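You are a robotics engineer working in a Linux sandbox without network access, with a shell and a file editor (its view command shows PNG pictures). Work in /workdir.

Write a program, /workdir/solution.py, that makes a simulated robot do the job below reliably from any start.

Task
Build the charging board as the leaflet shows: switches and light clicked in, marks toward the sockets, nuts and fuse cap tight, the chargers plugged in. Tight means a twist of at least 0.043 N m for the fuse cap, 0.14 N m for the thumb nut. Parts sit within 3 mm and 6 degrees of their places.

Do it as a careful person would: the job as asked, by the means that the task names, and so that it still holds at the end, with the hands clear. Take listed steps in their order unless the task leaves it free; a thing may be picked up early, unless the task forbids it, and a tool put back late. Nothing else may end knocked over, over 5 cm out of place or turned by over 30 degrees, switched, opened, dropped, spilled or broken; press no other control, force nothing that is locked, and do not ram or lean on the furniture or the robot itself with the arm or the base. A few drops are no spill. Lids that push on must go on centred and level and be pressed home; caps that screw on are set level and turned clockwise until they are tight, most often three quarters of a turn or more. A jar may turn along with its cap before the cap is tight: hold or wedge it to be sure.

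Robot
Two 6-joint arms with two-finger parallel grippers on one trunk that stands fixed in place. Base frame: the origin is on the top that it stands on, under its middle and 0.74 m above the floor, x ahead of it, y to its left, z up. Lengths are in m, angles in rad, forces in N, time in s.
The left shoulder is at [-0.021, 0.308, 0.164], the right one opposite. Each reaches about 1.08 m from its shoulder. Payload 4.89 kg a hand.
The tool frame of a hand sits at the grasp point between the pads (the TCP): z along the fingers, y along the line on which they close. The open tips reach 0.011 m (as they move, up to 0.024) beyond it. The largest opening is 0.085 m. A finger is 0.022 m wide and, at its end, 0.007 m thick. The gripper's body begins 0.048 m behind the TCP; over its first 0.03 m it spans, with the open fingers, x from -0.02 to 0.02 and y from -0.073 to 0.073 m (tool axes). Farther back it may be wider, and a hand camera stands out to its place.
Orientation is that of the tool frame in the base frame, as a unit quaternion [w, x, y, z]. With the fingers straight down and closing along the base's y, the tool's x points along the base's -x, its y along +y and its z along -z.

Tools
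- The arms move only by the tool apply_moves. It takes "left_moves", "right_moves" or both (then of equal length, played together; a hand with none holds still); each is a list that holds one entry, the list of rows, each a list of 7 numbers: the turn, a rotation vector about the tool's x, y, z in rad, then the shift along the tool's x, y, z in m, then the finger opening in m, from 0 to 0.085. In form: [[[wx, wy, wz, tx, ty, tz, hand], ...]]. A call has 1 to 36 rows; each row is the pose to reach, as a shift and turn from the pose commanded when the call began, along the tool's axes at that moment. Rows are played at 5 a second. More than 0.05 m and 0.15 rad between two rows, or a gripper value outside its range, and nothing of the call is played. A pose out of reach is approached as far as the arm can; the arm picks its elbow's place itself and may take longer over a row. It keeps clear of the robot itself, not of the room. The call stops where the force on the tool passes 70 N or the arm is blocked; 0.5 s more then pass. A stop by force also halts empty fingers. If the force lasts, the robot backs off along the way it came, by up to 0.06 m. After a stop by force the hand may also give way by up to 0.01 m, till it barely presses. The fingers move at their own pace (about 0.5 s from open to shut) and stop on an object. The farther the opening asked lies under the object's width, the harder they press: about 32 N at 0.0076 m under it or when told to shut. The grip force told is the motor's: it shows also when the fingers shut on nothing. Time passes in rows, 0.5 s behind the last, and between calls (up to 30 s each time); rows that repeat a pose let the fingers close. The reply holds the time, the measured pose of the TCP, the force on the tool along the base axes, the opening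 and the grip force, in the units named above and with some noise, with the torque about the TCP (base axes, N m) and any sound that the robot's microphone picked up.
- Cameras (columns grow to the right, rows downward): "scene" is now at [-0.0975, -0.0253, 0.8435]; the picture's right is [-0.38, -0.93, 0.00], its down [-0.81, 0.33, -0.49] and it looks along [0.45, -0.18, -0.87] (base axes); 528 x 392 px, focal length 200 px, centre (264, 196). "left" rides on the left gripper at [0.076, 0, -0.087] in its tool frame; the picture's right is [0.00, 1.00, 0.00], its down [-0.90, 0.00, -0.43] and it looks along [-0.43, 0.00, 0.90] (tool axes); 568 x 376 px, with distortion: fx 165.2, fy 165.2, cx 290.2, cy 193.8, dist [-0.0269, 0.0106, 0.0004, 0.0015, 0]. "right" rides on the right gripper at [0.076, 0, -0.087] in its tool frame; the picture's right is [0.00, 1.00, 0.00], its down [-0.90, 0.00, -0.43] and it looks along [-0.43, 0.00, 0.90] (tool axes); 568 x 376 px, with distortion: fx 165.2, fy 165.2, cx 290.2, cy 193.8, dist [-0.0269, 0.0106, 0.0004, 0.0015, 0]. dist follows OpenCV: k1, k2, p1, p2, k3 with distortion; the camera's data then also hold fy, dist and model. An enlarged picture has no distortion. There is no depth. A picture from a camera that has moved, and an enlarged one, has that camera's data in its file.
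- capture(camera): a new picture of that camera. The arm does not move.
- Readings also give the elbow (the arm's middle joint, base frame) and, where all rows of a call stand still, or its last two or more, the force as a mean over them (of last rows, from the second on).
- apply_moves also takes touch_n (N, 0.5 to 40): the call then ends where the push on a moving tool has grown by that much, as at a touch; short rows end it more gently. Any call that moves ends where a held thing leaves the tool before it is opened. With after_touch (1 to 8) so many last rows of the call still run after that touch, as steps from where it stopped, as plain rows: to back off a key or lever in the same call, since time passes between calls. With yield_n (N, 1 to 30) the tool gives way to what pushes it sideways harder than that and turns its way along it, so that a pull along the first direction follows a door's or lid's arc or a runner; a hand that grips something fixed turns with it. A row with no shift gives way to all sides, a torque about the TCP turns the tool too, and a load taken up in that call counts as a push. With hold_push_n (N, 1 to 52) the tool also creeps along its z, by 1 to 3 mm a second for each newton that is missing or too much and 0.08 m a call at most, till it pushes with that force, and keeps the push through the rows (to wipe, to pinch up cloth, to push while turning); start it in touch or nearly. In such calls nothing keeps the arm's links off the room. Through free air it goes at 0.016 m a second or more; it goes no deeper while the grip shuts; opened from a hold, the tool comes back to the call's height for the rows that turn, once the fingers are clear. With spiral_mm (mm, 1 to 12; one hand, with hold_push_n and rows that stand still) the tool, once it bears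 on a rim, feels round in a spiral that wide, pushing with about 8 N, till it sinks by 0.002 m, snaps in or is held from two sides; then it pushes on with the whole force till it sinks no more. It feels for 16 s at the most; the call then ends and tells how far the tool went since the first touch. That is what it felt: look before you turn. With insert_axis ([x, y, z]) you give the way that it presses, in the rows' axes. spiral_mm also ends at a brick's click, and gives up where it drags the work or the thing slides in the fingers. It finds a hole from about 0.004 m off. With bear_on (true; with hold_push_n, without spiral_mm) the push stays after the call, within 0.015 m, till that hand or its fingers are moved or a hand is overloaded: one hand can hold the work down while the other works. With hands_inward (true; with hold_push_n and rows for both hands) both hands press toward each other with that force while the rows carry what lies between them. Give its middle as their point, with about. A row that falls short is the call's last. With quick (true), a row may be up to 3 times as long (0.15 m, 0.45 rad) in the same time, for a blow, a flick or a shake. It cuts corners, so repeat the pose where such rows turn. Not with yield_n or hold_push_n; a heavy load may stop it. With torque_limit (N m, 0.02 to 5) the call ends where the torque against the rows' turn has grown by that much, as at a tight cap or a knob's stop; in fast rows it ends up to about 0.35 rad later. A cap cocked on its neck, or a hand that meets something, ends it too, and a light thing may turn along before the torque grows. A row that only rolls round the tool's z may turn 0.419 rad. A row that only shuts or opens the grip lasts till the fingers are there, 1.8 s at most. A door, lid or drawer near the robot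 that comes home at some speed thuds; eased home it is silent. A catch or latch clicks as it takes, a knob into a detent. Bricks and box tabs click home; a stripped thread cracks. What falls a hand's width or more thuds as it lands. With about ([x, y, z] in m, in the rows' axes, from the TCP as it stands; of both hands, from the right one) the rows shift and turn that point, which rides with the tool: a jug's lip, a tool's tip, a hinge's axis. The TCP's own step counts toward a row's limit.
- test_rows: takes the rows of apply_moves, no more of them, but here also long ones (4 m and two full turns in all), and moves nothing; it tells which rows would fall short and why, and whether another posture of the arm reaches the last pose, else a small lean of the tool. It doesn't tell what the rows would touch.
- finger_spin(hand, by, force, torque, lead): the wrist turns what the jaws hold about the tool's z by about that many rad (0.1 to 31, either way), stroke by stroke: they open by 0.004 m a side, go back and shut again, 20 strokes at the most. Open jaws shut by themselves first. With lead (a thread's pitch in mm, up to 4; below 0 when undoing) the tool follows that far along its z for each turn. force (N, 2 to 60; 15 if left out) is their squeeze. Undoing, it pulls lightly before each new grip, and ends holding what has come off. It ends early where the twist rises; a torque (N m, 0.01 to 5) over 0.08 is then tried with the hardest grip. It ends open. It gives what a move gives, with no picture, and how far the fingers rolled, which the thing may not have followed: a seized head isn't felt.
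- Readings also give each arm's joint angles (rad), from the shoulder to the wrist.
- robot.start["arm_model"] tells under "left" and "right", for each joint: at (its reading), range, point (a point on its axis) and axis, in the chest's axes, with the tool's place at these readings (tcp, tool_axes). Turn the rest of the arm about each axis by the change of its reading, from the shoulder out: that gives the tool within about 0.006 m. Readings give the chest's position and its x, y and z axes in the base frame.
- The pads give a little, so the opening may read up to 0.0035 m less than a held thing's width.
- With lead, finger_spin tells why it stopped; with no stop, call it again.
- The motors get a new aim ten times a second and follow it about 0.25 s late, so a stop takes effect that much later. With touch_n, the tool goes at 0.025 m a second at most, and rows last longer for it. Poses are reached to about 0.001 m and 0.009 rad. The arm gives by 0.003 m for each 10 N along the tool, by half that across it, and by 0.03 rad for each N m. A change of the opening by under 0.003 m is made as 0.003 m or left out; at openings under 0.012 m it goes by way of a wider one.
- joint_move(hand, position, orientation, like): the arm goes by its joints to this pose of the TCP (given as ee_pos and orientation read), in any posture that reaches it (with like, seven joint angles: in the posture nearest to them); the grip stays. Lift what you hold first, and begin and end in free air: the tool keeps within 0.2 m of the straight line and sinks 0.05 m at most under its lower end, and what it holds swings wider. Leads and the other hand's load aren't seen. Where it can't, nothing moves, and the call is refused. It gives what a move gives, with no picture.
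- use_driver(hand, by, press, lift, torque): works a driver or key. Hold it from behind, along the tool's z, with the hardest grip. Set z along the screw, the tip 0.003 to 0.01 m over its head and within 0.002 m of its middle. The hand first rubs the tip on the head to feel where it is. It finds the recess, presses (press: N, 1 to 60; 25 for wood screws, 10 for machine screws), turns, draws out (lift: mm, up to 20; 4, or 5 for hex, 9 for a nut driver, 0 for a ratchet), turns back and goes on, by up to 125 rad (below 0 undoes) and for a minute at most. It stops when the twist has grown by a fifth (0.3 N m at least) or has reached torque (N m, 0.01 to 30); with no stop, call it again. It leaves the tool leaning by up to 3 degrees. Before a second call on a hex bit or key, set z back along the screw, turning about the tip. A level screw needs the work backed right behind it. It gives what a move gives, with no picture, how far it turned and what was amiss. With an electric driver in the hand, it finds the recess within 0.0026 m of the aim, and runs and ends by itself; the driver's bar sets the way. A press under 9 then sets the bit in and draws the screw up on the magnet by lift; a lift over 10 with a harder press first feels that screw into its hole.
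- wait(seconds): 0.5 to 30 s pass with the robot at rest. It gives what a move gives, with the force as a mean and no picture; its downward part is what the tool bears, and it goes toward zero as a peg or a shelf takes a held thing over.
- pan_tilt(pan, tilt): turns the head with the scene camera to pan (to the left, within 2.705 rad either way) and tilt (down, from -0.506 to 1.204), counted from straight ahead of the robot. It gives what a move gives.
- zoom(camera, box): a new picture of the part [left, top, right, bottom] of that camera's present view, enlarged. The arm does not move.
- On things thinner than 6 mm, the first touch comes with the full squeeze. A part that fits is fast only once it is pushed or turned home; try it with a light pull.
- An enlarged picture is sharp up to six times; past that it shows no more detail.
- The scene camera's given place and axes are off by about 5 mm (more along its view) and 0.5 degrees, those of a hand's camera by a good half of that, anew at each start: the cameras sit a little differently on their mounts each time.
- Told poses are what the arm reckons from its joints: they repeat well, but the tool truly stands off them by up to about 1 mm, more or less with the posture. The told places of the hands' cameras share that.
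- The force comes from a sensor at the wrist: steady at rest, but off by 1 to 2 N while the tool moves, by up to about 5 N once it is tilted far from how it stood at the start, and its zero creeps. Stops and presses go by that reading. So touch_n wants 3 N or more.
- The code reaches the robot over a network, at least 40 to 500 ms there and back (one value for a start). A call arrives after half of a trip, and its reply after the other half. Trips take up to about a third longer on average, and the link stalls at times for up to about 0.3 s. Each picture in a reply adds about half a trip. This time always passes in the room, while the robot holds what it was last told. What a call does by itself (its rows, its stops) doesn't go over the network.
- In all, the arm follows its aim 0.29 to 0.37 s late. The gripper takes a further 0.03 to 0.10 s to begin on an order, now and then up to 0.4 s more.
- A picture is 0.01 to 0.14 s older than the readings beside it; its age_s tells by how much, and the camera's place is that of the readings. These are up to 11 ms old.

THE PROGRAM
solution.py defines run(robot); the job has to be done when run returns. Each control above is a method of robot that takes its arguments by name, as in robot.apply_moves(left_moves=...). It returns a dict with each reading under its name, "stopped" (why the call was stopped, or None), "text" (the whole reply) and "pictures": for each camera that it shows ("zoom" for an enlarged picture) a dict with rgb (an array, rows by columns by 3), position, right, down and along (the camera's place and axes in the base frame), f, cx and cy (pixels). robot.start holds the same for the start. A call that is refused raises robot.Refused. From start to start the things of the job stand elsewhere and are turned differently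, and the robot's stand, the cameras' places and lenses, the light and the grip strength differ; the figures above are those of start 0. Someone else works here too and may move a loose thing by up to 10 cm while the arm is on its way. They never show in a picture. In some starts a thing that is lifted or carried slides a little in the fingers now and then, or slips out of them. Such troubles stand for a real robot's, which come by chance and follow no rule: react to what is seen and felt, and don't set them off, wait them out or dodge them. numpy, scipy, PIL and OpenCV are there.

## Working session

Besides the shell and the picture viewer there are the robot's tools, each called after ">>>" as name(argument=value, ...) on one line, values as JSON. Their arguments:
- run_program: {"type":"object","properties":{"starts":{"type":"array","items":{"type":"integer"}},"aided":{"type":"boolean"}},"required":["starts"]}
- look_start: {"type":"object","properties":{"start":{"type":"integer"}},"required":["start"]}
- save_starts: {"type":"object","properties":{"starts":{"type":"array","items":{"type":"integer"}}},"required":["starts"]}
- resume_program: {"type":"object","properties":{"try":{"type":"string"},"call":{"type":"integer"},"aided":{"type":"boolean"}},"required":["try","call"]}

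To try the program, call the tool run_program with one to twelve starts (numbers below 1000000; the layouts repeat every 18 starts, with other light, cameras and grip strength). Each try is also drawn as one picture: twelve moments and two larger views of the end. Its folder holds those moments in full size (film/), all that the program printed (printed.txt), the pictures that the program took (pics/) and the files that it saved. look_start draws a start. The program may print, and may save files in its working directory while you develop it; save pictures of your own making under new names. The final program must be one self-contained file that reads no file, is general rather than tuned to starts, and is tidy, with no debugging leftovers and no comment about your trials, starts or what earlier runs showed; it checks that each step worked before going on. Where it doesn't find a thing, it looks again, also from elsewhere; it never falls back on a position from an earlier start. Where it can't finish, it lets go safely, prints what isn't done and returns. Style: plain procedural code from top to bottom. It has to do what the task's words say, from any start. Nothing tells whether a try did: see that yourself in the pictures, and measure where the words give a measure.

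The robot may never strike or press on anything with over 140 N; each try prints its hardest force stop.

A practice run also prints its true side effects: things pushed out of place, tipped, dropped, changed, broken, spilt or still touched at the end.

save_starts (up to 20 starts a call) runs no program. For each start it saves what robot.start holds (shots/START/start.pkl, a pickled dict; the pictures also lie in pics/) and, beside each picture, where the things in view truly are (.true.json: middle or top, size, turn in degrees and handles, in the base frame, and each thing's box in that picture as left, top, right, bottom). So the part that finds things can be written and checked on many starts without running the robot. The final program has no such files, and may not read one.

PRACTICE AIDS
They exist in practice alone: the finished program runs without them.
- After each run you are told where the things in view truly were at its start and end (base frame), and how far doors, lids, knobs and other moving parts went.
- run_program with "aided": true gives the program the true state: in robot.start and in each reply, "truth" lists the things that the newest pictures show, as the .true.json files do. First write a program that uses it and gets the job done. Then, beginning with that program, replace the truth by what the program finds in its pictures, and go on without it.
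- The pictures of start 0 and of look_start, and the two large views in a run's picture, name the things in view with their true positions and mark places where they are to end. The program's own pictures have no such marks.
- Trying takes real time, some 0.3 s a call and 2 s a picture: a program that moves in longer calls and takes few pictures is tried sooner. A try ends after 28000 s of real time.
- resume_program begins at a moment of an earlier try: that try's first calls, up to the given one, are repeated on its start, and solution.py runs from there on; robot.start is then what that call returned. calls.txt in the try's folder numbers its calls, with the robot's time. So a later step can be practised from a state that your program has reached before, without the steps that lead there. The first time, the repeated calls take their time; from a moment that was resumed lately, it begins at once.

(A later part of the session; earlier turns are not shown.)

>>> run_program(starts=[19,20,21,22,24,28,30,31,32,33,34,35], aided=true)

```text
start 19: the program ran to its end; ended at 10 s after 12 calls; force stops 0; side effects: none; picture: runs/017_start19/film.png
truly, at the start (base frame, m): charging board base middle [0.385, -0.344, 0.026], turned -45.0 degrees; socket module middle [0.243, -0.459, 0.015], turned 111.0 degrees; socket module middle [0.002, -0.113, 0.015], turned 60.0 degrees; socket module middle [0.378, -0.006, 0.015], turned 154.0 degrees; socket module middle [0.119, -0.254, 0.015], turned 151.0 degrees; board cover middle [0.482, -0.225, 0.011], turned -45.0 degrees; fuse middle [0.478, -0.562, 0.017], turned -49.0 degrees; small switch middle [0.295, -0.046, 0.011], turned 99.0 degrees; small switch middle [0.276, 0.03, 0.011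], turned -161.0 degrees; small switch middle [0.129, -0.079, 0.011], turned 148.0 degrees; small switch middle [0.192, 0.076, 0.011], turned 40.0 degrees; main switch middle [0.223, -0.173, 0.017], turned -66.0 degrees; pilot light middle [0.593, -0.391, 0.007], turned -133.0 degrees; thumb nut middle [0.462, -0.621, 0.009], turned -7.0 degrees; thumb nut middle [0.225, -0.342, 0.009], turned -97.0 degrees; fuse cap middle [0.678, -0.327, 0.01], turned 69.0 degrees
truly, at the end (base frame, m): charging board base middle [0.385, -0.344, 0.026], turned -45.0 degrees; socket module middle [0.243, -0.459, 0.015], turned 111.0 degrees; socket module middle [0.002, -0.113, 0.015], turned 60.0 degrees; socket module middle [0.378, -0.006, 0.015], turned 154.0 degrees; socket module middle [0.119, -0.254, 0.015], turned 151.0 degrees; board cover middle [0.482, -0.225, 0.011], turned -45.0 degrees; fuse middle [0.478, -0.562, 0.017], turned -49.0 degrees; small switch middle [0.295, -0.046, 0.011], turned 99.0 degrees; small switch middle [0.276, 0.03, 0.011], turned -161.0 degrees; small switch middle [0.129, -0.079, 0.011], turned 148.0 degrees; small switch middle [0.192, 0.076, 0.011], turned 40.0 degrees; main switch middle [0.223, -0.173, 0.017], turned -66.0 degrees; pilot light middle [0.593, -0.391, 0.007], turned -133.0 degrees; thumb nut middle [0.462, -0.621, 0.009], turned -7.0 degrees; thumb nut middle [0.225, -0.342, 0.009], turned -97.0 degrees; phone charger middle [0.387, -0.599, 0.021], turned 76.0 degrees

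start 20: the program ran to its end; ended at 12 s after 12 calls; force stops 0; side effects: none; picture: runs/017_start20/film.png
truly, at the start (base frame, m): charging board base middle [0.365, -0.344, 0.026], turned -45.0 degrees; socket module middle [0.286, -0.477, 0.015], turned 138.0 degrees; socket module middle [0.107, -0.055, 0.015], turned 113.0 degrees; socket module middle [0.193, -0.415, 0.015], turned 135.0 degrees; socket module middle [0.25, -0.1, 0.015], turned -127.0 degrees; board cover middle [0.468, -0.21, 0.011], turned -47.0 degrees; fuse middle [0.41, -0.555, 0.017], turned -72.0 degrees; small switch middle [0.161, -0.124, 0.011], turned -63.0 degrees; small switch middle [0.226, -0.174, 0.011], turned -146.0 degrees; small switch middle [0.075, -0.297, 0.011], turned 51.0 degrees; small switch middle [0.141, -0.327, 0.011], turned 50.0 degrees; main switch middle [0.223, 0.083, 0.017], turned -165.0 degrees; pilot light middle [0.754, -0.542, 0.007], turned 155.0 degrees; thumb nut middle [0.658, -0.42, 0.009], turned -81.0 degrees; thumb nut middle [0.487, -0.578, 0.009], turned 122.0 degrees; fuse cap middle [0.46, -0.659, 0.01], turned -56.0 degrees
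truly, at the end (base frame, m): charging board base middle [0.365, -0.344, 0.026], turned -45.0 degrees; socket module middle [0.286, -0.477, 0.015], turned 138.0 degrees; socket module middle [0.107, -0.055, 0.015], turned 113.0 degrees; socket module middle [0.193, -0.415, 0.015], turned 135.0 degrees; socket module middle [0.25, -0.1, 0.015], turned -127.0 degrees; board cover middle [0.468, -0.21, 0.011], turned -47.0 degrees; fuse middle [0.41, -0.555, 0.017], turned -72.0 degrees; small switch middle [0.161, -0.124, 0.011], turned -63.0 degrees; small switch middle [0.226, -0.174, 0.011], turned -146.0 degrees; small switch middle [0.075, -0.297, 0.011], turned 51.0 degrees; small switch middle [0.141, -0.327, 0.011], turned 50.0 degrees; main switch middle [0.223, 0.083, 0.017], turned -165.0 degrees; pilot light middle [0.754, -0.542, 0.007], turned 155.0 degrees; thumb nut middle [0.658, -0.42, 0.009], turned -81.0 degrees; thumb nut middle [0.487, -0.578, 0.009], turned 122.0 degrees; phone charger middle [0.359, -0.625, 0.021], turned -162.0 degrees

start 21: the program ran to its end; ended at 9 s after 12 calls; force stops 0; side effects: none; picture: runs/017_start21/film.png
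truly, at the start (base frame, m): charging board base middle [0.372, -0.353, 0.026], turned -43.0 degrees; socket module middle [0.157, -0.345, 0.015], turned -100.0 degrees; socket module middle [0.236, 0.064, 0.015], turned 53.0 degrees; socket module middle [0.095, -0.289, 0.015], turned -18.0 degrees; socket module middle [0.265, 0.149, 0.015], turned -59.0 degrees; board cover middle [0.482, -0.225, 0.011], turned -45.0 degrees; small switch middle [0.187, -0.194, 0.011], turned -116.0 degrees; small switch middle [0.339, -0.032, 0.011], turned -8.0 degrees; small switch middle [0.309, -0.081, 0.011], turned 73.0 degrees; small switch middle [0.083, -0.193, 0.011], turned -40.0 degrees; main switch middle [0.102, -0.009, 0.017], turned -169.0 degrees; pilot light middle [0.606, -0.403, 0.007], turned 32.0 degrees; thumb nut middle [0.635, -0.451, 0.009], turned -173.0 degrees; thumb nut middle [0.692, -0.38, 0.009], turned 159.0 degrees; fuse cap middle [0.248, -0.405, 0.01], turned 128.0 degrees; phone charger middle [0.532, -0.71, 0.021], turned 60.0 degrees
truly, at the end (base frame, m): charging board base middle [0.372, -0.353, 0.026], turned -43.0 degrees; socket module middle [0.157, -0.345, 0.015], turned -100.0 degrees; socket module middle [0.236, 0.064, 0.015], turned 53.0 degrees; socket module middle [0.095, -0.289, 0.015], turned -18.0 degrees; socket module middle [0.265, 0.149, 0.015], turned -59.0 degrees; board cover middle [0.482, -0.225, 0.011], turned -45.0 degrees; small switch middle [0.187, -0.194, 0.011], turned -116.0 degrees; small switch middle [0.339, -0.032, 0.011], turned -8.0 degrees; small switch middle [0.309, -0.081, 0.011], turned 73.0 degrees; small switch middle [0.083, -0.193, 0.011], turned -40.0 degrees; main switch middle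 [0.102, -0.009, 0.017], turned -169.0 degrees; pilot light middle [0.606, -0.403, 0.007], turned 32.0 degrees; thumb nut middle [0.635, -0.451, 0.009], turned -173.0 degrees; thumb nut middle [0.692, -0.38, 0.009], turned 159.0 degrees; fuse cap middle [0.248, -0.405, 0.01], turned 128.0 degrees; phone charger middle [0.532, -0.71, 0.021], turned 60.0 degrees

start 22: the program ran to its end; ended at 15 s after 12 calls; force stops 0; side effects: none; picture: runs/017_start22/film.png
truly, at the start (base frame, m): charging board base middle [0.364, -0.346, 0.026], turned -47.0 degrees; socket module middle [0.118, -0.118, 0.015], turned 117.0 degrees; socket module middle [-0.006, -0.287, 0.015], turned -67.0 degrees; socket module middle [0.23, -0.109, 0.015], turned -41.0 degrees; socket module middle [0.164, -0.181, 0.015], turned -136.0 degrees; board cover middle [0.509, -0.201, 0.011], turned -44.0 degrees; fuse middle [0.539, -0.515, 0.017], turned -43.0 degrees; small switch middle [0.357, -0.05, 0.011], turned 54.0 degrees; small switch middle [0.16, -0.031, 0.011], turned -2.0 degrees; small switch middle [0.068, -0.061, 0.011], turned 142.0 degrees; main switch middle [0.302, 0.058, 0.017], turned 98.0 degrees; pilot light middle [0.682, -0.405, 0.007], turned -104.0 degrees; thumb nut middle [0.489, -0.56, 0.009], turned 64.0 degrees; thumb nut middle [0.537, -0.711, 0.009], turned 55.0 degrees; fuse cap middle [0.272, -0.479, 0.01], turned -135.0 degrees; phone charger middle [0.586, -0.448, 0.021], turned -26.0 degrees
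truly, at the end (base frame, m): charging board base middle [0.364, -0.346, 0.026], turned -47.0 degrees; socket module middle [0.118, -0.118, 0.015], turned 117.0 degrees; socket module middle [-0.006, -0.287, 0.015], turned -67.0 degrees; socket module middle [0.23, -0.109, 0.015], turned -41.0 degrees; socket module middle [0.164, -0.181, 0.015], turned -136.0 degrees; board cover middle [0.509, -0.201, 0.011], turned -44.0 degrees; fuse middle [0.539, -0.515, 0.017], turned -43.0 degrees; small switch middle [0.357, -0.05, 0.011], turned 54.0 degrees; small switch middle [0.16, -0.031, 0.011], turned -2.0 degrees; small switch middle [0.101, -0.252, 0.011], turned -75.0 degrees; small switch middle [0.068, -0.061, 0.011], turned 142.0 degrees; main switch middle [0.302, 0.058, 0.017], turned 98.0 degrees; pilot light middle [0.682, -0.405, 0.007], turned -104.0 degrees; thumb nut middle [0.489, -0.56, 0.009], turned 64.0 degrees; thumb nut middle [0.537, -0.711, 0.009], turned 55.0 degrees; fuse cap middle [0.272, -0.479, 0.01], turned -135.0 degrees

start 24: the program ran to its end; ended at 13 s after 12 calls; force stops 0; side effects: none; picture: runs/017_start24/film.png
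truly, at the start (base frame, m): charging board base middle [0.367, -0.346, 0.026], turned -44.0 degrees; socket module middle [0.02, -0.155, 0.015], turned 127.0 degrees; socket module middle [0.135, 0.122, 0.015], turned 18.0 degrees; socket module middle [0.14, -0.101, 0.015], turned 88.0 degrees; board cover middle [0.492, -0.238, 0.011], turned -47.0 degrees; fuse middle [0.565, -0.492, 0.017], turned -77.0 degrees; small switch middle [0.398, -0.029, 0.011], turned 161.0 degrees; small switch middle [0.26, -0.026, 0.011], turned -94.0 degrees; small switch middle [0.21, -0.458, 0.011], turned 179.0 degrees; small switch middle [0.198, -0.193, 0.011], turned -61.0 degrees; main switch middle [0.153, 0.02, 0.017], turned 177.0 degrees; pilot light middle [0.481, -0.594, 0.007], turned -174.0 degrees; thumb nut middle [0.806, -0.405, 0.009], turned -175.0 degrees; thumb nut middle [0.698, -0.594, 0.009], turned -121.0 degrees; fuse cap middle [0.634, -0.658, 0.01], turned 167.0 degrees; phone charger middle [0.854, -0.456, 0.021], turned -22.0 degrees
truly, at the end (base frame, m): charging board base middle [0.367, -0.346, 0.026], turned -44.0 degrees; socket module middle [0.02, -0.155, 0.015], turned 127.0 degrees; socket module middle [0.135, 0.122, 0.015], turned 18.0 degrees; socket module middle [0.112, -0.234, 0.015], turned 140.0 degrees; socket module middle [0.14, -0.101, 0.015], turned 88.0 degrees; board cover middle [0.492, -0.238, 0.011], turned -47.0 degrees; fuse middle [0.565, -0.492, 0.017], turned -77.0 degrees; small switch middle [0.398, -0.029, 0.011], turned 161.0 degrees; small switch middle [0.26, -0.026, 0.011], turned -94.0 degrees; small switch middle [0.21, -0.458, 0.011], turned 179.0 degrees; small switch middle [0.198, -0.193,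 0.011], turned -61.0 degrees; main switch middle [0.153, 0.02, 0.017], turned 177.0 degrees; pilot light middle [0.481, -0.594, 0.007], turned -174.0 degrees; thumb nut middle [0.806, -0.405, 0.009], turned -175.0 degrees; thumb nut middle [0.698, -0.594, 0.009], turned -121.0 degrees; fuse cap middle [0.634, -0.658, 0.01], turned 167.0 degrees

start 28: the program ran to its end; ended at 12 s after 12 calls; force stops 0; side effects: none; picture: runs/017_start28/film.png
truly, at the start (base frame, m): charging board base middle [0.365, -0.344, 0.026], turned -45.0 degrees; socket module middle [0.128, -0.2, 0.015], turned -46.0 degrees; socket module middle [0.258, -0.059, 0.015], turned -179.0 degrees; socket module middle [0.226, -0.173, 0.015], turned -46.0 degrees; socket module middle [0.134, 0.024, 0.015], turned 146.0 degrees; board cover middle [0.48, -0.199, 0.011], turned -37.0 degrees; fuse middle [0.538, -0.505, 0.017], turned -31.0 degrees; small switch middle [0.131, -0.284, 0.011], turned -26.0 degrees; small switch middle [0.171, -0.133, 0.011], turned 158.0 degrees; small switch middle [0.187, -0.374, 0.011], turned 71.0 degrees; small switch middle [0.016, -0.264, 0.011], turned 149.0 degrees; main switch middle [0.313, 0.052, 0.017], turned -54.0 degrees; pilot light middle [0.749, -0.561, 0.007], turned -92.0 degrees; thumb nut middle [0.389, -0.566, 0.009], turned -104.0 degrees; thumb nut middle [0.388, -0.653, 0.009], turned 59.0 degrees; fuse cap middle [0.223, -0.495, 0.01], turned -85.0 degrees
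truly, at the end (base frame, m): charging board base middle [0.365, -0.344, 0.026], turned -45.0 degrees; socket module middle [0.128, -0.2, 0.015], turned -46.0 degrees; socket module middle [0.258, -0.059, 0.015], turned -179.0 degrees; socket module middle [0.226, -0.173, 0.015], turned -46.0 degrees; socket module middle [0.134, 0.024, 0.015], turned 146.0 degrees; board cover middle [0.48, -0.199, 0.011], turned -37.0 degrees; fuse middle [0.538, -0.505, 0.017], turned -31.0 degrees; small switch middle [0.131, -0.284, 0.011], turned -26.0 degrees; small switch middle [0.171, -0.133, 0.011], turned 158.0 degrees; small switch middle [0.187, -0.374, 0.011], turned 71.0 degrees; small switch middle [0.016, -0.264, 0.011], turned 149.0 degrees; main switch middle [0.313, 0.052, 0.017], turned -54.0 degrees; pilot light middle [0.749, -0.561, 0.007], turned -92.0 degrees; thumb nut middle [0.389, -0.566, 0.009], turned -104.0 degrees; fuse cap middle [0.223, -0.495, 0.01], turned -85.0 degrees; phone charger middle [0.726, -0.335, 0.021], turned -79.0 degrees

start 30: the program ran to its end; ended at 32 s after 12 calls; force stops 0; side effects: none; picture: runs/017_start30/film.png
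truly, at the start (base frame, m): charging board base middle [0.219, -0.186, 0.026], turned -43.0 degrees; socket module middle [-0.013, 0.134, 0.015], turned -17.0 degrees; socket module middle [0.002, -0.22, 0.015], turned 37.0 degrees; socket module middle [0.088, 0.254, 0.015], turned -24.0 degrees; socket module middle [0.121, 0.046, 0.015], turned -15.0 degrees; board cover middle [0.341, -0.083, 0.011], turned -45.0 degrees; fuse middle [0.266, -0.402, 0.017], turned -61.0 degrees; small switch middle [-0.098, 0.101, 0.011], turned -160.0 degrees; small switch middle [0.106, -0.289, 0.011], turned -110.0 degrees; small switch middle [0.235, 0.201, 0.011], turned 53.0 degrees; small switch middle [-0.134, -0.198, 0.011], turned 138.0 degrees; main switch middle [0.188, 0.122, 0.017], turned 52.0 degrees; pilot light middle [0.332, -0.434, 0.007], turned -116.0 degrees; thumb nut middle [0.48, -0.293, 0.009], turned -163.0 degrees; fuse cap middle [0.544, -0.245, 0.01], turned 16.0 degrees; phone charger middle [0.686, -0.368, 0.021], turned 93.0 degrees
truly, at the end (base frame, m): charging board base middle [0.219, -0.186, 0.026], turned -43.0 degrees; socket module middle [-0.013, 0.134, 0.015], turned -17.0 degrees; socket module middle [0.002, -0.22, 0.015], turned 37.0 degrees; socket module middle [0.088, 0.254, 0.015], turned -24.0 degrees; socket module middle [0.121, 0.046, 0.015], turned -15.0 degrees; board cover middle [0.341, -0.083, 0.011], turned -45.0 degrees; small switch middle [-0.098, 0.101, 0.011], turned -160.0 degrees; small switch middle [0.106, -0.289, 0.011], turned -110.0 degrees; small switch middle [0.235, 0.201, 0.011], turned 53.0 degrees; small switch middle [-0.134, -0.198, 0.011], turned 138.0 degrees; main switch middle [0.188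, 0.122, 0.017], turned 52.0 degrees; pilot light middle [0.332, -0.434, 0.007], turned -116.0 degrees; thumb nut middle [0.189, -0.332, 0.009], turned 73.0 degrees; thumb nut middle [0.48, -0.293, 0.009], turned -163.0 degrees; fuse cap middle [0.544, -0.245, 0.01], turned 16.0 degrees; phone charger middle [0.686, -0.368, 0.021], turned 93.0 degrees

start 31: the program ran to its end; ended at 13 s after 12 calls; force stops 0; side effects: none; picture: runs/017_start31/film.png
truly, at the start (base frame, m): charging board base middle [0.365, -0.344, 0.026], turned -45.0 degrees; socket module middle [0.263, 0.026, 0.015], turned -99.0 degrees; socket module middle [0.08, -0.227, 0.015], turned -7.0 degrees; socket module middle [0.208, -0.145, 0.015], turned -91.0 degrees; socket module middle [0.196, -0.365, 0.015], turned 47.0 degrees; board cover middle [0.482, -0.225, 0.011], turned -45.0 degrees; fuse middle [0.554, -0.517, 0.017], turned -53.0 degrees; small switch middle [0.267, -0.097, 0.011], turned 164.0 degrees; small switch middle [0.209, -0.043, 0.011], turned 49.0 degrees; small switch middle [0.125, -0.115, 0.011], turned 41.0 degrees; small switch middle [0.357, -0.045, 0.011], turned -56.0 degrees; main switch middle [0.089, -0.038, 0.017], turned 0.0 degrees; pilot light middle [0.337, -0.496, 0.007], turned 93.0 degrees; thumb nut middle [0.517, -0.565, 0.009], turned 175.0 degrees; fuse cap middle [0.303, -0.545, 0.01], turned 44.0 degrees; phone charger middle [0.587, -0.447, 0.021], turned -64.0 degrees
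truly, at the end (base frame, m): charging board base middle [0.365, -0.344, 0.026], turned -45.0 degrees; socket module middle [0.263, 0.026, 0.015], turned -99.0 degrees; socket module middle [0.08, -0.227, 0.015], turned -7.0 degrees; socket module middle [0.208, -0.145, 0.015], turned -91.0 degrees; socket module middle [0.196, -0.365, 0.015], turned 47.0 degrees; board cover middle [0.482, -0.225, 0.011], turned -45.0 degrees; fuse middle [0.554, -0.517, 0.017], turned -53.0 degrees; small switch middle [0.267, -0.097, 0.011], turned 164.0 degrees; small switch middle [0.209, -0.043, 0.011], turned 49.0 degrees; small switch middle [0.125, -0.115, 0.011], turned 41.0 degrees; small switch middle [0.357, -0.045, 0.011], turned -56.0 degrees; main switch middle [0.089, -0.038, 0.017], turned 0.0 degrees; pilot light middle [0.337, -0.496, 0.007], turned 93.0 degrees; thumb nut middle [0.517, -0.565, 0.009], turned 175.0 degrees; fuse cap middle [0.303, -0.545, 0.01], turned 44.0 degrees; phone charger middle [0.587, -0.447, 0.021], turned -64.0 degrees

start 32: the program ran to its end; ended at 19 s after 12 calls; force stops 0; side effects: none; picture: runs/017_start32/film.png
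truly, at the start (base frame, m): charging board base middle [0.324, 0.475, 0.026], turned -57.0 degrees; socket module middle [0.421, 0.624, 0.015], turned -12.0 degrees; socket module middle [0.886, 0.461, 0.015], turned 24.0 degrees; socket module middle [0.73, 0.389, 0.015], turned -124.0 degrees; socket module middle [0.358, 0.736, 0.015], turned -139.0 degrees; board cover middle [0.471, 0.236, 0.011], turned -135.0 degrees; small switch middle [0.587, 0.473, 0.011], turned 176.0 degrees; small switch middle [0.501, 0.508, 0.011], turned 24.0 degrees; small switch middle [0.673, 0.455, 0.011], turned 104.0 degrees; small switch middle [0.635, 0.396, 0.011], turned 125.0 degrees; main switch middle [0.801, 0.517, 0.017], turned -111.0 degrees; pilot light middle [0.65, 0.268, 0.007], turned -159.0 degrees; thumb nut middle [0.035, 0.087, 0.009], turned -71.0 degrees; thumb nut middle [0.289, 0.306, 0.009], turned -30.0 degrees; fuse cap middle [0.27, 0.101, 0.01], turned 165.0 degrees; phone charger middle [0.286, 0.217, 0.021], turned 70.0 degrees
truly, at the end (base frame, m): charging board base middle [0.324, 0.475, 0.026], turned -57.0 degrees; socket module middle [0.421, 0.624, 0.015], turned -12.0 degrees; socket module middle [0.886, 0.461, 0.015], turned 24.0 degrees; socket module middle [0.73, 0.389, 0.015], turned -124.0 degrees; socket module middle [0.358, 0.736, 0.015], turned -139.0 degrees; board cover middle [0.471, 0.236, 0.011], turned -135.0 degrees; small switch middle [0.587, 0.473, 0.011], turned 176.0 degrees; small switch middle [0.501, 0.508, 0.011], turned 24.0 degrees; small switch middle [0.673, 0.455, 0.011], turned 104.0 degrees; small switch middle [0.635, 0.396, 0.011], turned 125.0 degrees; main switch middle [0.801, 0.517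, 0.017], turned -111.0 degrees; pilot light middle [0.65, 0.268, 0.007], turned -159.0 degrees; thumb nut middle [0.035, 0.087, 0.009], turned -71.0 degrees; thumb nut middle [0.289, 0.306, 0.009], turned -30.0 degrees; fuse cap middle [0.27, 0.101, 0.01], turned 165.0 degrees; phone charger middle [0.286, 0.217, 0.021], turned 70.0 degrees

start 33: the program ran to its end; ended at 16 s after 14 calls; force stops 0; side effects: none; picture: runs/017_start33/film.png
truly, at the start (base frame, m): charging board base middle [0.344, -0.317, 0.026], turned -44.0 degrees; socket module middle [0.128, -0.135, 0.015], turned -141.0 degrees; socket module middle [0.223, -0.452, 0.015], turned -90.0 degrees; socket module middle [0.248, 0.018, 0.015], turned 138.0 degrees; socket module middle [0.102, -0.225, 0.015], turned -131.0 degrees; board cover middle [0.533, -0.191, 0.011], turned 140.0 degrees; small switch middle [0.351, -0.063, 0.011], turned -101.0 degrees; small switch middle [0.152, 0.101, 0.011], turned 12.0 degrees; small switch middle [0.198, -0.064, 0.011], turned -146.0 degrees; small switch middle [0.342, 0.044, 0.011], turned 111.0 degrees; main switch middle [0.097, 0.029, 0.017], turned -84.0 degrees; pilot light middle [0.483, -0.55, 0.007], turned 117.0 degrees; thumb nut middle [0.303, -0.427, 0.009], turned -121.0 degrees; thumb nut middle [0.715, -0.383, 0.009], turned 19.0 degrees; fuse cap middle [0.297, -0.513, 0.01], turned 5.0 degrees; phone charger middle [0.813, -0.335, 0.021], turned 150.0 degrees
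truly, at the end (base frame, m): charging board base middle [0.344, -0.317, 0.026], turned -44.0 degrees; socket module middle [0.128, -0.135, 0.015], turned -141.0 degrees; socket module middle [0.223, -0.452, 0.015], turned -90.0 degrees; socket module middle [0.248, 0.018, 0.015], turned 138.0 degrees; socket module middle [0.102, -0.225, 0.015], turned -131.0 degrees; board cover middle [0.533, -0.191, 0.011], turned 140.0 degrees; small switch middle [0.351, -0.063, 0.011], turned -101.0 degrees; small switch middle [0.152, 0.101, 0.011], turned 12.0 degrees; small switch middle [0.198, -0.064, 0.011], turned -146.0 degrees; small switch middle [0.342, 0.044, 0.011], turned 111.0 degrees; main switch middle [0.097, 0.029, 0.017], turned -84.0 degrees; pilot light middle [0.483, -0.55, 0.007], turned 117.0 degrees; thumb nut middle [0.303, -0.427, 0.009], turned -121.0 degrees; thumb nut middle [0.715, -0.383, 0.009], turned 19.0 degrees; fuse cap middle [0.297, -0.513, 0.01], turned 5.0 degrees; phone charger middle [0.813, -0.335, 0.021], turned 150.0 degrees

start 34: the program ran to its end; ended at 15 s after 13 calls; force stops 0; side effects: none; picture: runs/017_start34/film.png
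truly, at the start (base frame, m): charging board base middle [0.363, 0.342, 0.026], turned -135.0 degrees; socket module middle [0.196, 0.425, 0.015], turned -12.0 degrees; socket module middle [0.306, 0.535, 0.015], turned -51.0 degrees; socket module middle [0.549, 0.482, 0.015], turned 37.0 degrees; socket module middle [0.77, 0.512, 0.015], turned 169.0 degrees; board cover middle [0.485, 0.226, 0.011], turned -140.0 degrees; small switch middle [0.526, 0.563, 0.011], turned -10.0 degrees; small switch middle [0.393, 0.591, 0.011], turned -169.0 degrees; small switch middle [0.653, 0.378, 0.011], turned -146.0 degrees; small switch middle [0.446, 0.635, 0.011], turned 179.0 degrees; main switch middle [0.641, 0.49, 0.017], turned -174.0 degrees; pilot light middle [0.465, 0.021, 0.007], turned 40.0 degrees; thumb nut middle [0.338, -0.014, 0.009], turned -140.0 degrees; fuse cap middle [0.256, 0.123, 0.01], turned 16.0 degrees; phone charger middle [0.184, -0.106, 0.021], turned 74.0 degrees; phone charger middle [0.135, -0.011, 0.021], turned 128.0 degrees
truly, at the end (base frame, m): charging board base middle [0.363, 0.342, 0.026], turned -135.0 degrees; socket module middle [0.196, 0.425, 0.015], turned -12.0 degrees; socket module middle [0.306, 0.535, 0.015], turned -51.0 degrees; socket module middle [0.549, 0.482, 0.015], turned 37.0 degrees; socket module middle [0.77, 0.512, 0.015], turned 169.0 degrees; board cover middle [0.485, 0.226, 0.011], turned -140.0 degrees; small switch middle [0.526, 0.563, 0.011], turned -10.0 degrees; small switch middle [0.393, 0.591, 0.011], turned -169.0 degrees; small switch middle [0.653, 0.378, 0.011], turned -146.0 degrees; small switch middle [0.446, 0.635, 0.011], turned 179.0 degrees; main switch middle [0.641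, 0.49, 0.017], turned -174.0 degrees; pilot light middle [0.465, 0.021, 0.007], turned 40.0 degrees; thumb nut middle [0.338, -0.014, 0.009], turned -140.0 degrees; thumb nut middle [0.148, 0.304, 0.009], turned -101.0 degrees; fuse cap middle [0.256, 0.123, 0.01], turned 16.0 degrees; phone charger middle [0.184, -0.106, 0.021], turned 74.0 degrees

start 35: the program ran to its end; ended at 15 s after 12 calls; force stops 0; side effects: none; picture: runs/017_start35/film.png
truly, at the start (base frame, m): charging board base middle [0.364, 0.334, 0.026], turned -134.0 degrees; socket module middle [0.258, 0.487, 0.015], turned -170.0 degrees; socket module middle [0.288, 0.648, 0.015], turned -143.0 degrees; socket module middle [0.711, 0.346, 0.015], turned 36.0 degrees; socket module middle [0.485, 0.561, 0.015], turned 111.0 degrees; board cover middle [0.486, 0.208, 0.011], turned -142.0 degrees; small switch middle [0.393, 0.714, 0.011], turned 4.0 degrees; small switch middle [0.593, 0.421, 0.011], turned -133.0 degrees; small switch middle [0.664, 0.48, 0.011], turned -124.0 degrees; small switch middle [0.58, 0.597, 0.011], turned -128.0 degrees; main switch middle [0.81, 0.615, 0.017], turned -132.0 degrees; pilot light middle [0.018, 0.12, 0.007], turned -1.0 degrees; thumb nut middle [-0.001, 0.256, 0.009], turned -56.0 degrees; thumb nut middle [0.344, 0.027, 0.009], turned 51.0 degrees; fuse cap middle [0.064, 0.061, 0.01], turned -47.0 degrees; phone charger middle [0.17, -0.083, 0.021], turned -26.0 degrees
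truly, at the end (base frame, m): charging board base middle [0.364, 0.334, 0.026], turned -134.0 degrees; socket module middle [0.258, 0.487, 0.015], turned -170.0 degrees; socket module middle [0.288, 0.648, 0.015], turned -143.0 degrees; socket module middle [0.711, 0.346, 0.015], turned 36.0 degrees; socket module middle [0.485, 0.561, 0.015], turned 111.0 degrees; board cover middle [0.486, 0.208, 0.011], turned -142.0 degrees; small switch middle [0.393, 0.714, 0.011], turned 4.0 degrees; small switch middle [0.593, 0.421, 0.011], turned -133.0 degrees; small switch middle [0.664, 0.48, 0.011], turned -124.0 degrees; small switch middle [0.58, 0.597, 0.011], turned -128.0 degrees; main switch middle [0.81, 0.615, 0.017], turned -132.0 degrees; pilot light middle [0.018, 0.12, 0.007], turned -1.0 degrees; thumb nut middle [-0.001, 0.256, 0.009], turned -56.0 degrees; thumb nut middle [0.344, 0.027, 0.009], turned 51.0 degrees; fuse cap middle [0.064, 0.061, 0.01], turned -47.0 degrees; phone charger middle [0.17, -0.083, 0.021], turned -26.0 degrees
```

```bash
cd /workdir && ls && wc -l src/*.py dev/*.py && cat build.sh && cat src/10_poses.py src/20_models.py
```

```text
__pycache__
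build.sh
dev
pics
runs
shots
solution.py
src
start0
tmp
    64 src/10_poses.py
   143 src/20_models.py
   202 src/40_arm.py
   253 src/45_motion.py
   255 src/50_vision.py
   246 src/55_finding.py
   115 src/60_survey.py
    85 src/65_looking.py
   181 src/70_planning.py
    90 src/75_handling.py
    96 dev/debug.py
    22 dev/e1.py
     6 dev/e2.py
    55 dev/e3.py
    26 dev/e4.py
    22 dev/e5.py
     3 dev/e6.py
     7 dev/ed.py
    20 dev/meas.py
    92 dev/meas2.py
    43 dev/meas3.py
    36 dev/off.py
   198 dev/v0.py
   113 dev/xlib.py
  2373 total
#!/bin/bash
# build.sh            -> final solution.py ; build.sh dev/a.py dev/b.py -> dev build with these appended
cd /workdir; cat src/*.py "$@" > solution.py; python -m py_compile solution.py && wc -l solution.py
"""Build the charging board of the leaflet: sockets, switches, light, cover, nuts, fuse, cap and chargers.

Things are found by matching small solid models to the pictures. A part that lies wrongly, or where
no upright grip reaches it, is first set down upright on a free spot (a charger in the wooden rack).
It is then taken from above, lined up with its place in the hand's own picture, and pushed or
screwed home. Poses are 4 x 4 matrices in the base frame.
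"""
import re

import cv2
import numpy as np
from scipy.sparse.csgraph import dijkstra
from scipy.spatial import ConvexHull
from scipy.spatial.transform import Rotation

PI = np.pi
EX, EY, EZ = np.eye(3)
MM = 0.001


# ---------------------------------------------------------------- poses

def turn(vector):
    """Rotation matrix of a rotation vector."""
    return cv2.Rodrigues(np.asarray(vector, float))[0]


def turn_vector(matrix):
    return Rotation.from_matrix(matrix[:3, :3]).as_rotvec()


def pose(place=(0, 0, 0), rotation=None):
    T = np.eye(4)
    T[:3, 3] = place
    if rotation is not None:
        T[:3, :3] = rotation
    return T


def shift(x, y, z):
    return pose((x, y, z))


def spin(axis, angle):
    return pose(rotation=turn(axis * angle))


def inverse(T):
    return pose(-T[:3, :3].T @ T[:3, 3], T[:3, :3].T)


def carry(T, points):
    return np.asarray(points) @ T[:3, :3].T + T[:3, 3]


def nudged(T, change):
    """T shifted by change[:3] and turned about its own origin by change[3:], in the outer axes."""
    return pose(T[:3, 3] + change[:3], turn(change[3:]) @ T[:3, :3])


def apart(A, B):
    """Distance and angle between two poses."""
    cosine = (np.trace(A[:3, :3].T @ B[:3, :3]) - 1) / 2
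    return np.linalg.norm(A[:3, 3] - B[:3, 3]), np.arccos(np.clip(cosine, -1, 1))


# ---------------------------------------------------------------- shapes of the things (mm)

GREY, WHITE, BLACK, SHADE, WINDOW, BRASS, DULL, RED, ORANGE, BROWN, WOOD, GROOVE, STEEL = range(13)
PALETTE = np.array([(85, 90, 93), (184, 185, 182), (29, 29, 30), (93, 92, 83), (57, 59, 62), (127, 97, 47), (51, 39, 17),
                    (147, 42, 37), (161, 89, 32), (90, 59, 42), (137, 108, 71), (74, 57, 38), (127, 127, 121)], np.float32)
DARKEST = np.array([-0.08, 0.5, -2.5, -0.5, -0.7, -1.2, -1.5, -0.6, -0.4, -0.6, -0.6, -0.75, -0.2], np.float32)
LIGHTEST = np.array([0.06, 0.95, -0.5, 0.35, 0.0, 0.45, -0.3, -0.1, 0.15, -0.1, 0.35, -0.25, 0.9], np.float32)
FILM = 0.02
FEET, BASE_TOP, COVER_TOP, RACK_TOP = 0.002, 0.036, 0.008, 0.03
COLUMNS = (-60, 0, 60, 120)
STUDS = ((-159, 4), (159, -4))
HOLDER = (-115, 33)


def block(x, y, width, depth, z0, z1, corner=0.0, edge=0.0):
    """Corner points of a box, with its upright edges (corner) or all its edges (edge) rounded."""
    radius = max(corner, edge)
    arc = np.linspace(0, PI / 2, 5 if radius > 1.5 else 3 if radius else 1)
    points = []
    for lean in arc if edge else [0.0]:
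        r = radius - edge * (1 - np.cos(lean))
        inset = edge * (1 - np.sin(lean))
        for sx, sy, z in ((sx, sy, z) for sx in (-1, 1) for sy in (-1, 1) for z in (z0 + inset, z1 - inset)):
            points += [(x + sx * (width / 2 - radius + r * np.cos(a)), y + sy * (depth / 2 - radius + r * np.sin(a)), z)
                       for a in arc]
    return np.array(points) * MM


def drum(x, y, *rings):
    """Points of an upright body of revolution; each ring is (diameter, height)."""
    angles = np.arange(24) * PI / 12
    return np.array([(x + d / 2 * np.cos(a), y + d / 2 * np.sin(a), z) for d, z in rings for a in angles]) * MM


def patch(x, y, width, depth, z):
    return block(x, y, width, depth, z, z + FILM)


def spot(x, y, diameter, z):
    return drum(x, y, (diameter, z), (diameter, z + FILM))


def slanted(points):
    """Tips what lies above a switch's frame to the slope of its rocker."""
    return points - np.outer((points[:, 2] > 31 * MM) * points[:, 1] * 0.097, EZ)


def shape(solids, spacing=1.5):
    """A model made of convex solids (points, colour): their faces, and samples along their edges."""
    model = {"planes": [], "colours": [], "points": [], "bounds": [], "boxes": []}
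    samples = []
    for points, colour in solids:
        hull = ConvexHull(points)
        normals = hull.equations[:, :3]
        middle, half = (points.max(0) + points.min(0)) / 2, np.ptp(points, axis=0) / 2
        model["planes"].append(hull.equations[np.unique(hull.equations.round(5), axis=0, return_index=True)[1]])
        model["colours"].append(colour)
        model["points"].append(points[hull.vertices])
        model["bounds"].append((middle, np.linalg.norm(points - middle, axis=1).max()))
        if half.min() > 0.8 * MM:
            circular = np.linalg.norm((points - middle)[:, :2], axis=1).max() < 1.01 * half[:2].min()
            model["boxes"].append((pose(middle), half, half[0] if circular else 0.0))
        for i, neighbours in enumerate(hull.neighbors):
            for k, j in enumerate(neighbours):
                bend = normals[i] @ normals[j]
                if j < i or bend > 0.9999:
                    continue
                a, b = points[np.delete(hull.simplices[i], k)]
                length = np.linalg.norm(b - a)
                count = int(length / (spacing * MM) + 0.7)
                samples += [(*(a + (b - a) * (n + 0.5) / count), *((b - a) / length), *normals[i], *normals[j], bend < 0.75)
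                            for n in range(count)]
    model["edges"] = np.array(samples)
    model["hull"] = np.vstack(model["points"])[ConvexHull(np.vstack(model["points"])).vertices]
    model["middle"] = (model["hull"].max(0) + model["hull"].min(0)) / 2
    model["radius"] = np.linalg.norm(model["hull"] - model["middle"], axis=1).max()
    return model


def openings(socket, extra, z, colour):
    """The pockets of the base, or the windows of the cover."""
    holes = [patch(x, 33, socket, socket, z) for x in COLUMNS]
    holes += [patch(x, -37, 22 + extra, 38 + extra, z) for x in COLUMNS]
    holes += [patch(-112, -37, 34 + extra, 38 + extra, z), spot(-157, -45, 13.9 + extra, z)]
    return [(hole, colour) for hole in holes]


def switch_shape(width, rocker, mark):
    return shape([(block(0, 0, width, 38, 0, 18, edge=0.8), BLACK), (block(0, 0, width, 38, 18, 30, edge=0.8), WHITE),
                  (slanted(block(0, 0, width - 4.3, 29.8, 29, 32.6)), rocker),
                  (slanted(block(0, 9.7, 10.1, 5.6, 32.6, 32.7)), mark)], 1.0)


def charger_shape(colour):
    pins = [block(0, 11.1, 3.8, 7.8, -22.2, 0), block(11.1, -11.1, 6, 3.8, -17.4, 0), block(-11.1, -11.1, 6, 3.8, -17.4, 0)]
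    return shape([(block(0, 0, 42, 44, 0, 34, edge=4), colour), (patch(0, -7.5, 12, 5, 34), BLACK)]
                 + [(pin, BRASS) for pin in pins], 1.0)


def leaflet_shape():
    lean = spin(EX, np.arctan2(262, 147))
    model = shape([(carry(lean, block(0, 150, 424, 300, -1, 0)), WHITE)], 5.0)
    model["boxes"] = [(lean @ shift(0, 0.15, -0.01), np.array([0.217, 0.157, 0.015]), 0.0),
                      (shift(0, 0.17, 0.13), np.array([0.217, 0.035, 0.13]), 0.0)]
    return model


MODELS = {
    "base": shape([(block(0, 0, 350, 136, 2, 36, corner=6), WHITE), (drum(*HOLDER, (15.9, 36), (15.9, 49)), BLACK)]
                  + [(drum(x, y, (5.9, 36), (5.9, 53), (4, 54)), BRASS) for x, y in STUDS]
                  + openings(50.8, 0.8, 36, SHADE), 2.0),
    "cover": shape([(block(0, 0, 350, 136, 0, 8, corner=6), BROWN), (block(23.5, -4.5, 221, 12, 8, 21), BROWN),
                    (patch(23.5, -4.5, 220.7, 11.3, 21), WHITE), (spot(*HOLDER, 17.4, 8), WINDOW)]
                   + [(spot(x, y, 7.6, 8), BLACK) for x, y in STUDS] + openings(45.2, 1.2, 8, WINDOW), 2.0),
    "leaflet": leaflet_shape(),
    "rack": shape([(block(0, y, 260, 10, 0, 30, edge=0.8), WOOD) for y in (-23, 23)]
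                  + [(block(0, 0, 260, 36, 0, 4.5), GROOVE)], 2.0),
    "stand": shape([(block(0, 0, 40, 40, 0, 13, corner=1.2), WOOD)], 1.0),
    "socket": shape([(block(0, 0, 50, 50, 0, 18, corner=3), BLACK), (block(0, 0, 44.1, 44.1, 18, 30, corner=2.5), WHITE),
                     (patch(0, 11.1, 4.7, 8.7, 30), BLACK), (patch(11.1, -11.1, 7, 4.7, 30), BLACK),
                     (patch(-11.1, -11.1, 7, 4.7, 30), BLACK)], 1.0),
    "main switch": switch_shape(34, RED, WHITE),
    "small switch": switch_shape(22, WHITE, RED),
    "pilot light": shape([(drum(0, 0, (11.7, 0), (13.6, 1), (13.6, 23.8)), BLACK),
                          (drum(0, 0, (13.8, 23.8), (13.8, 31.8), (7.7, 34.9)), ORANGE)], 1.0),
    "thumb nut": shape([(drum(0, 0, (16, 0), (16, 6.5)), DULL), (drum(0, 0, (22, 6.5), (22, 17)), DULL),
                        (spot(0, 0, 21.9, 17), BRASS), (spot(0, 0, 7.7, 17 + FILM), DULL)], 1.0),
    "fuse": shape([(drum(0, 0, (5.5, 0), (5.5, 25)), STEEL)], 0.7),
    "fuse cap": shape([(drum(0, 0, (24, 0), (24, 16.8), (20, 19)), BLACK)], 1.0),
    "white charger": charger_shape(WHITE),
    "black charger": charger_shape(BLACK),
}
COUNTS = {"base": 1, "cover": 1, "leaflet": 1, "rack": 1, "stand": 1, "socket": 4, "main switch": 1, "small switch": 4,
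          "pilot light": 1, "thumb nut": 2, "fuse": 1, "fuse cap": 1, "white charger": 2, "black charger": 2}
LARGE = ("leaflet", "cover", "base", "rack")
ROUND = ("pilot light", "thumb nut", "fuse", "fuse cap")
CHARGERS = ("white charger", "black charger")
FURNITURE = LARGE + ("stand",)
LYING = CHARGERS + ("small switch", "pilot light")

state = {}
```

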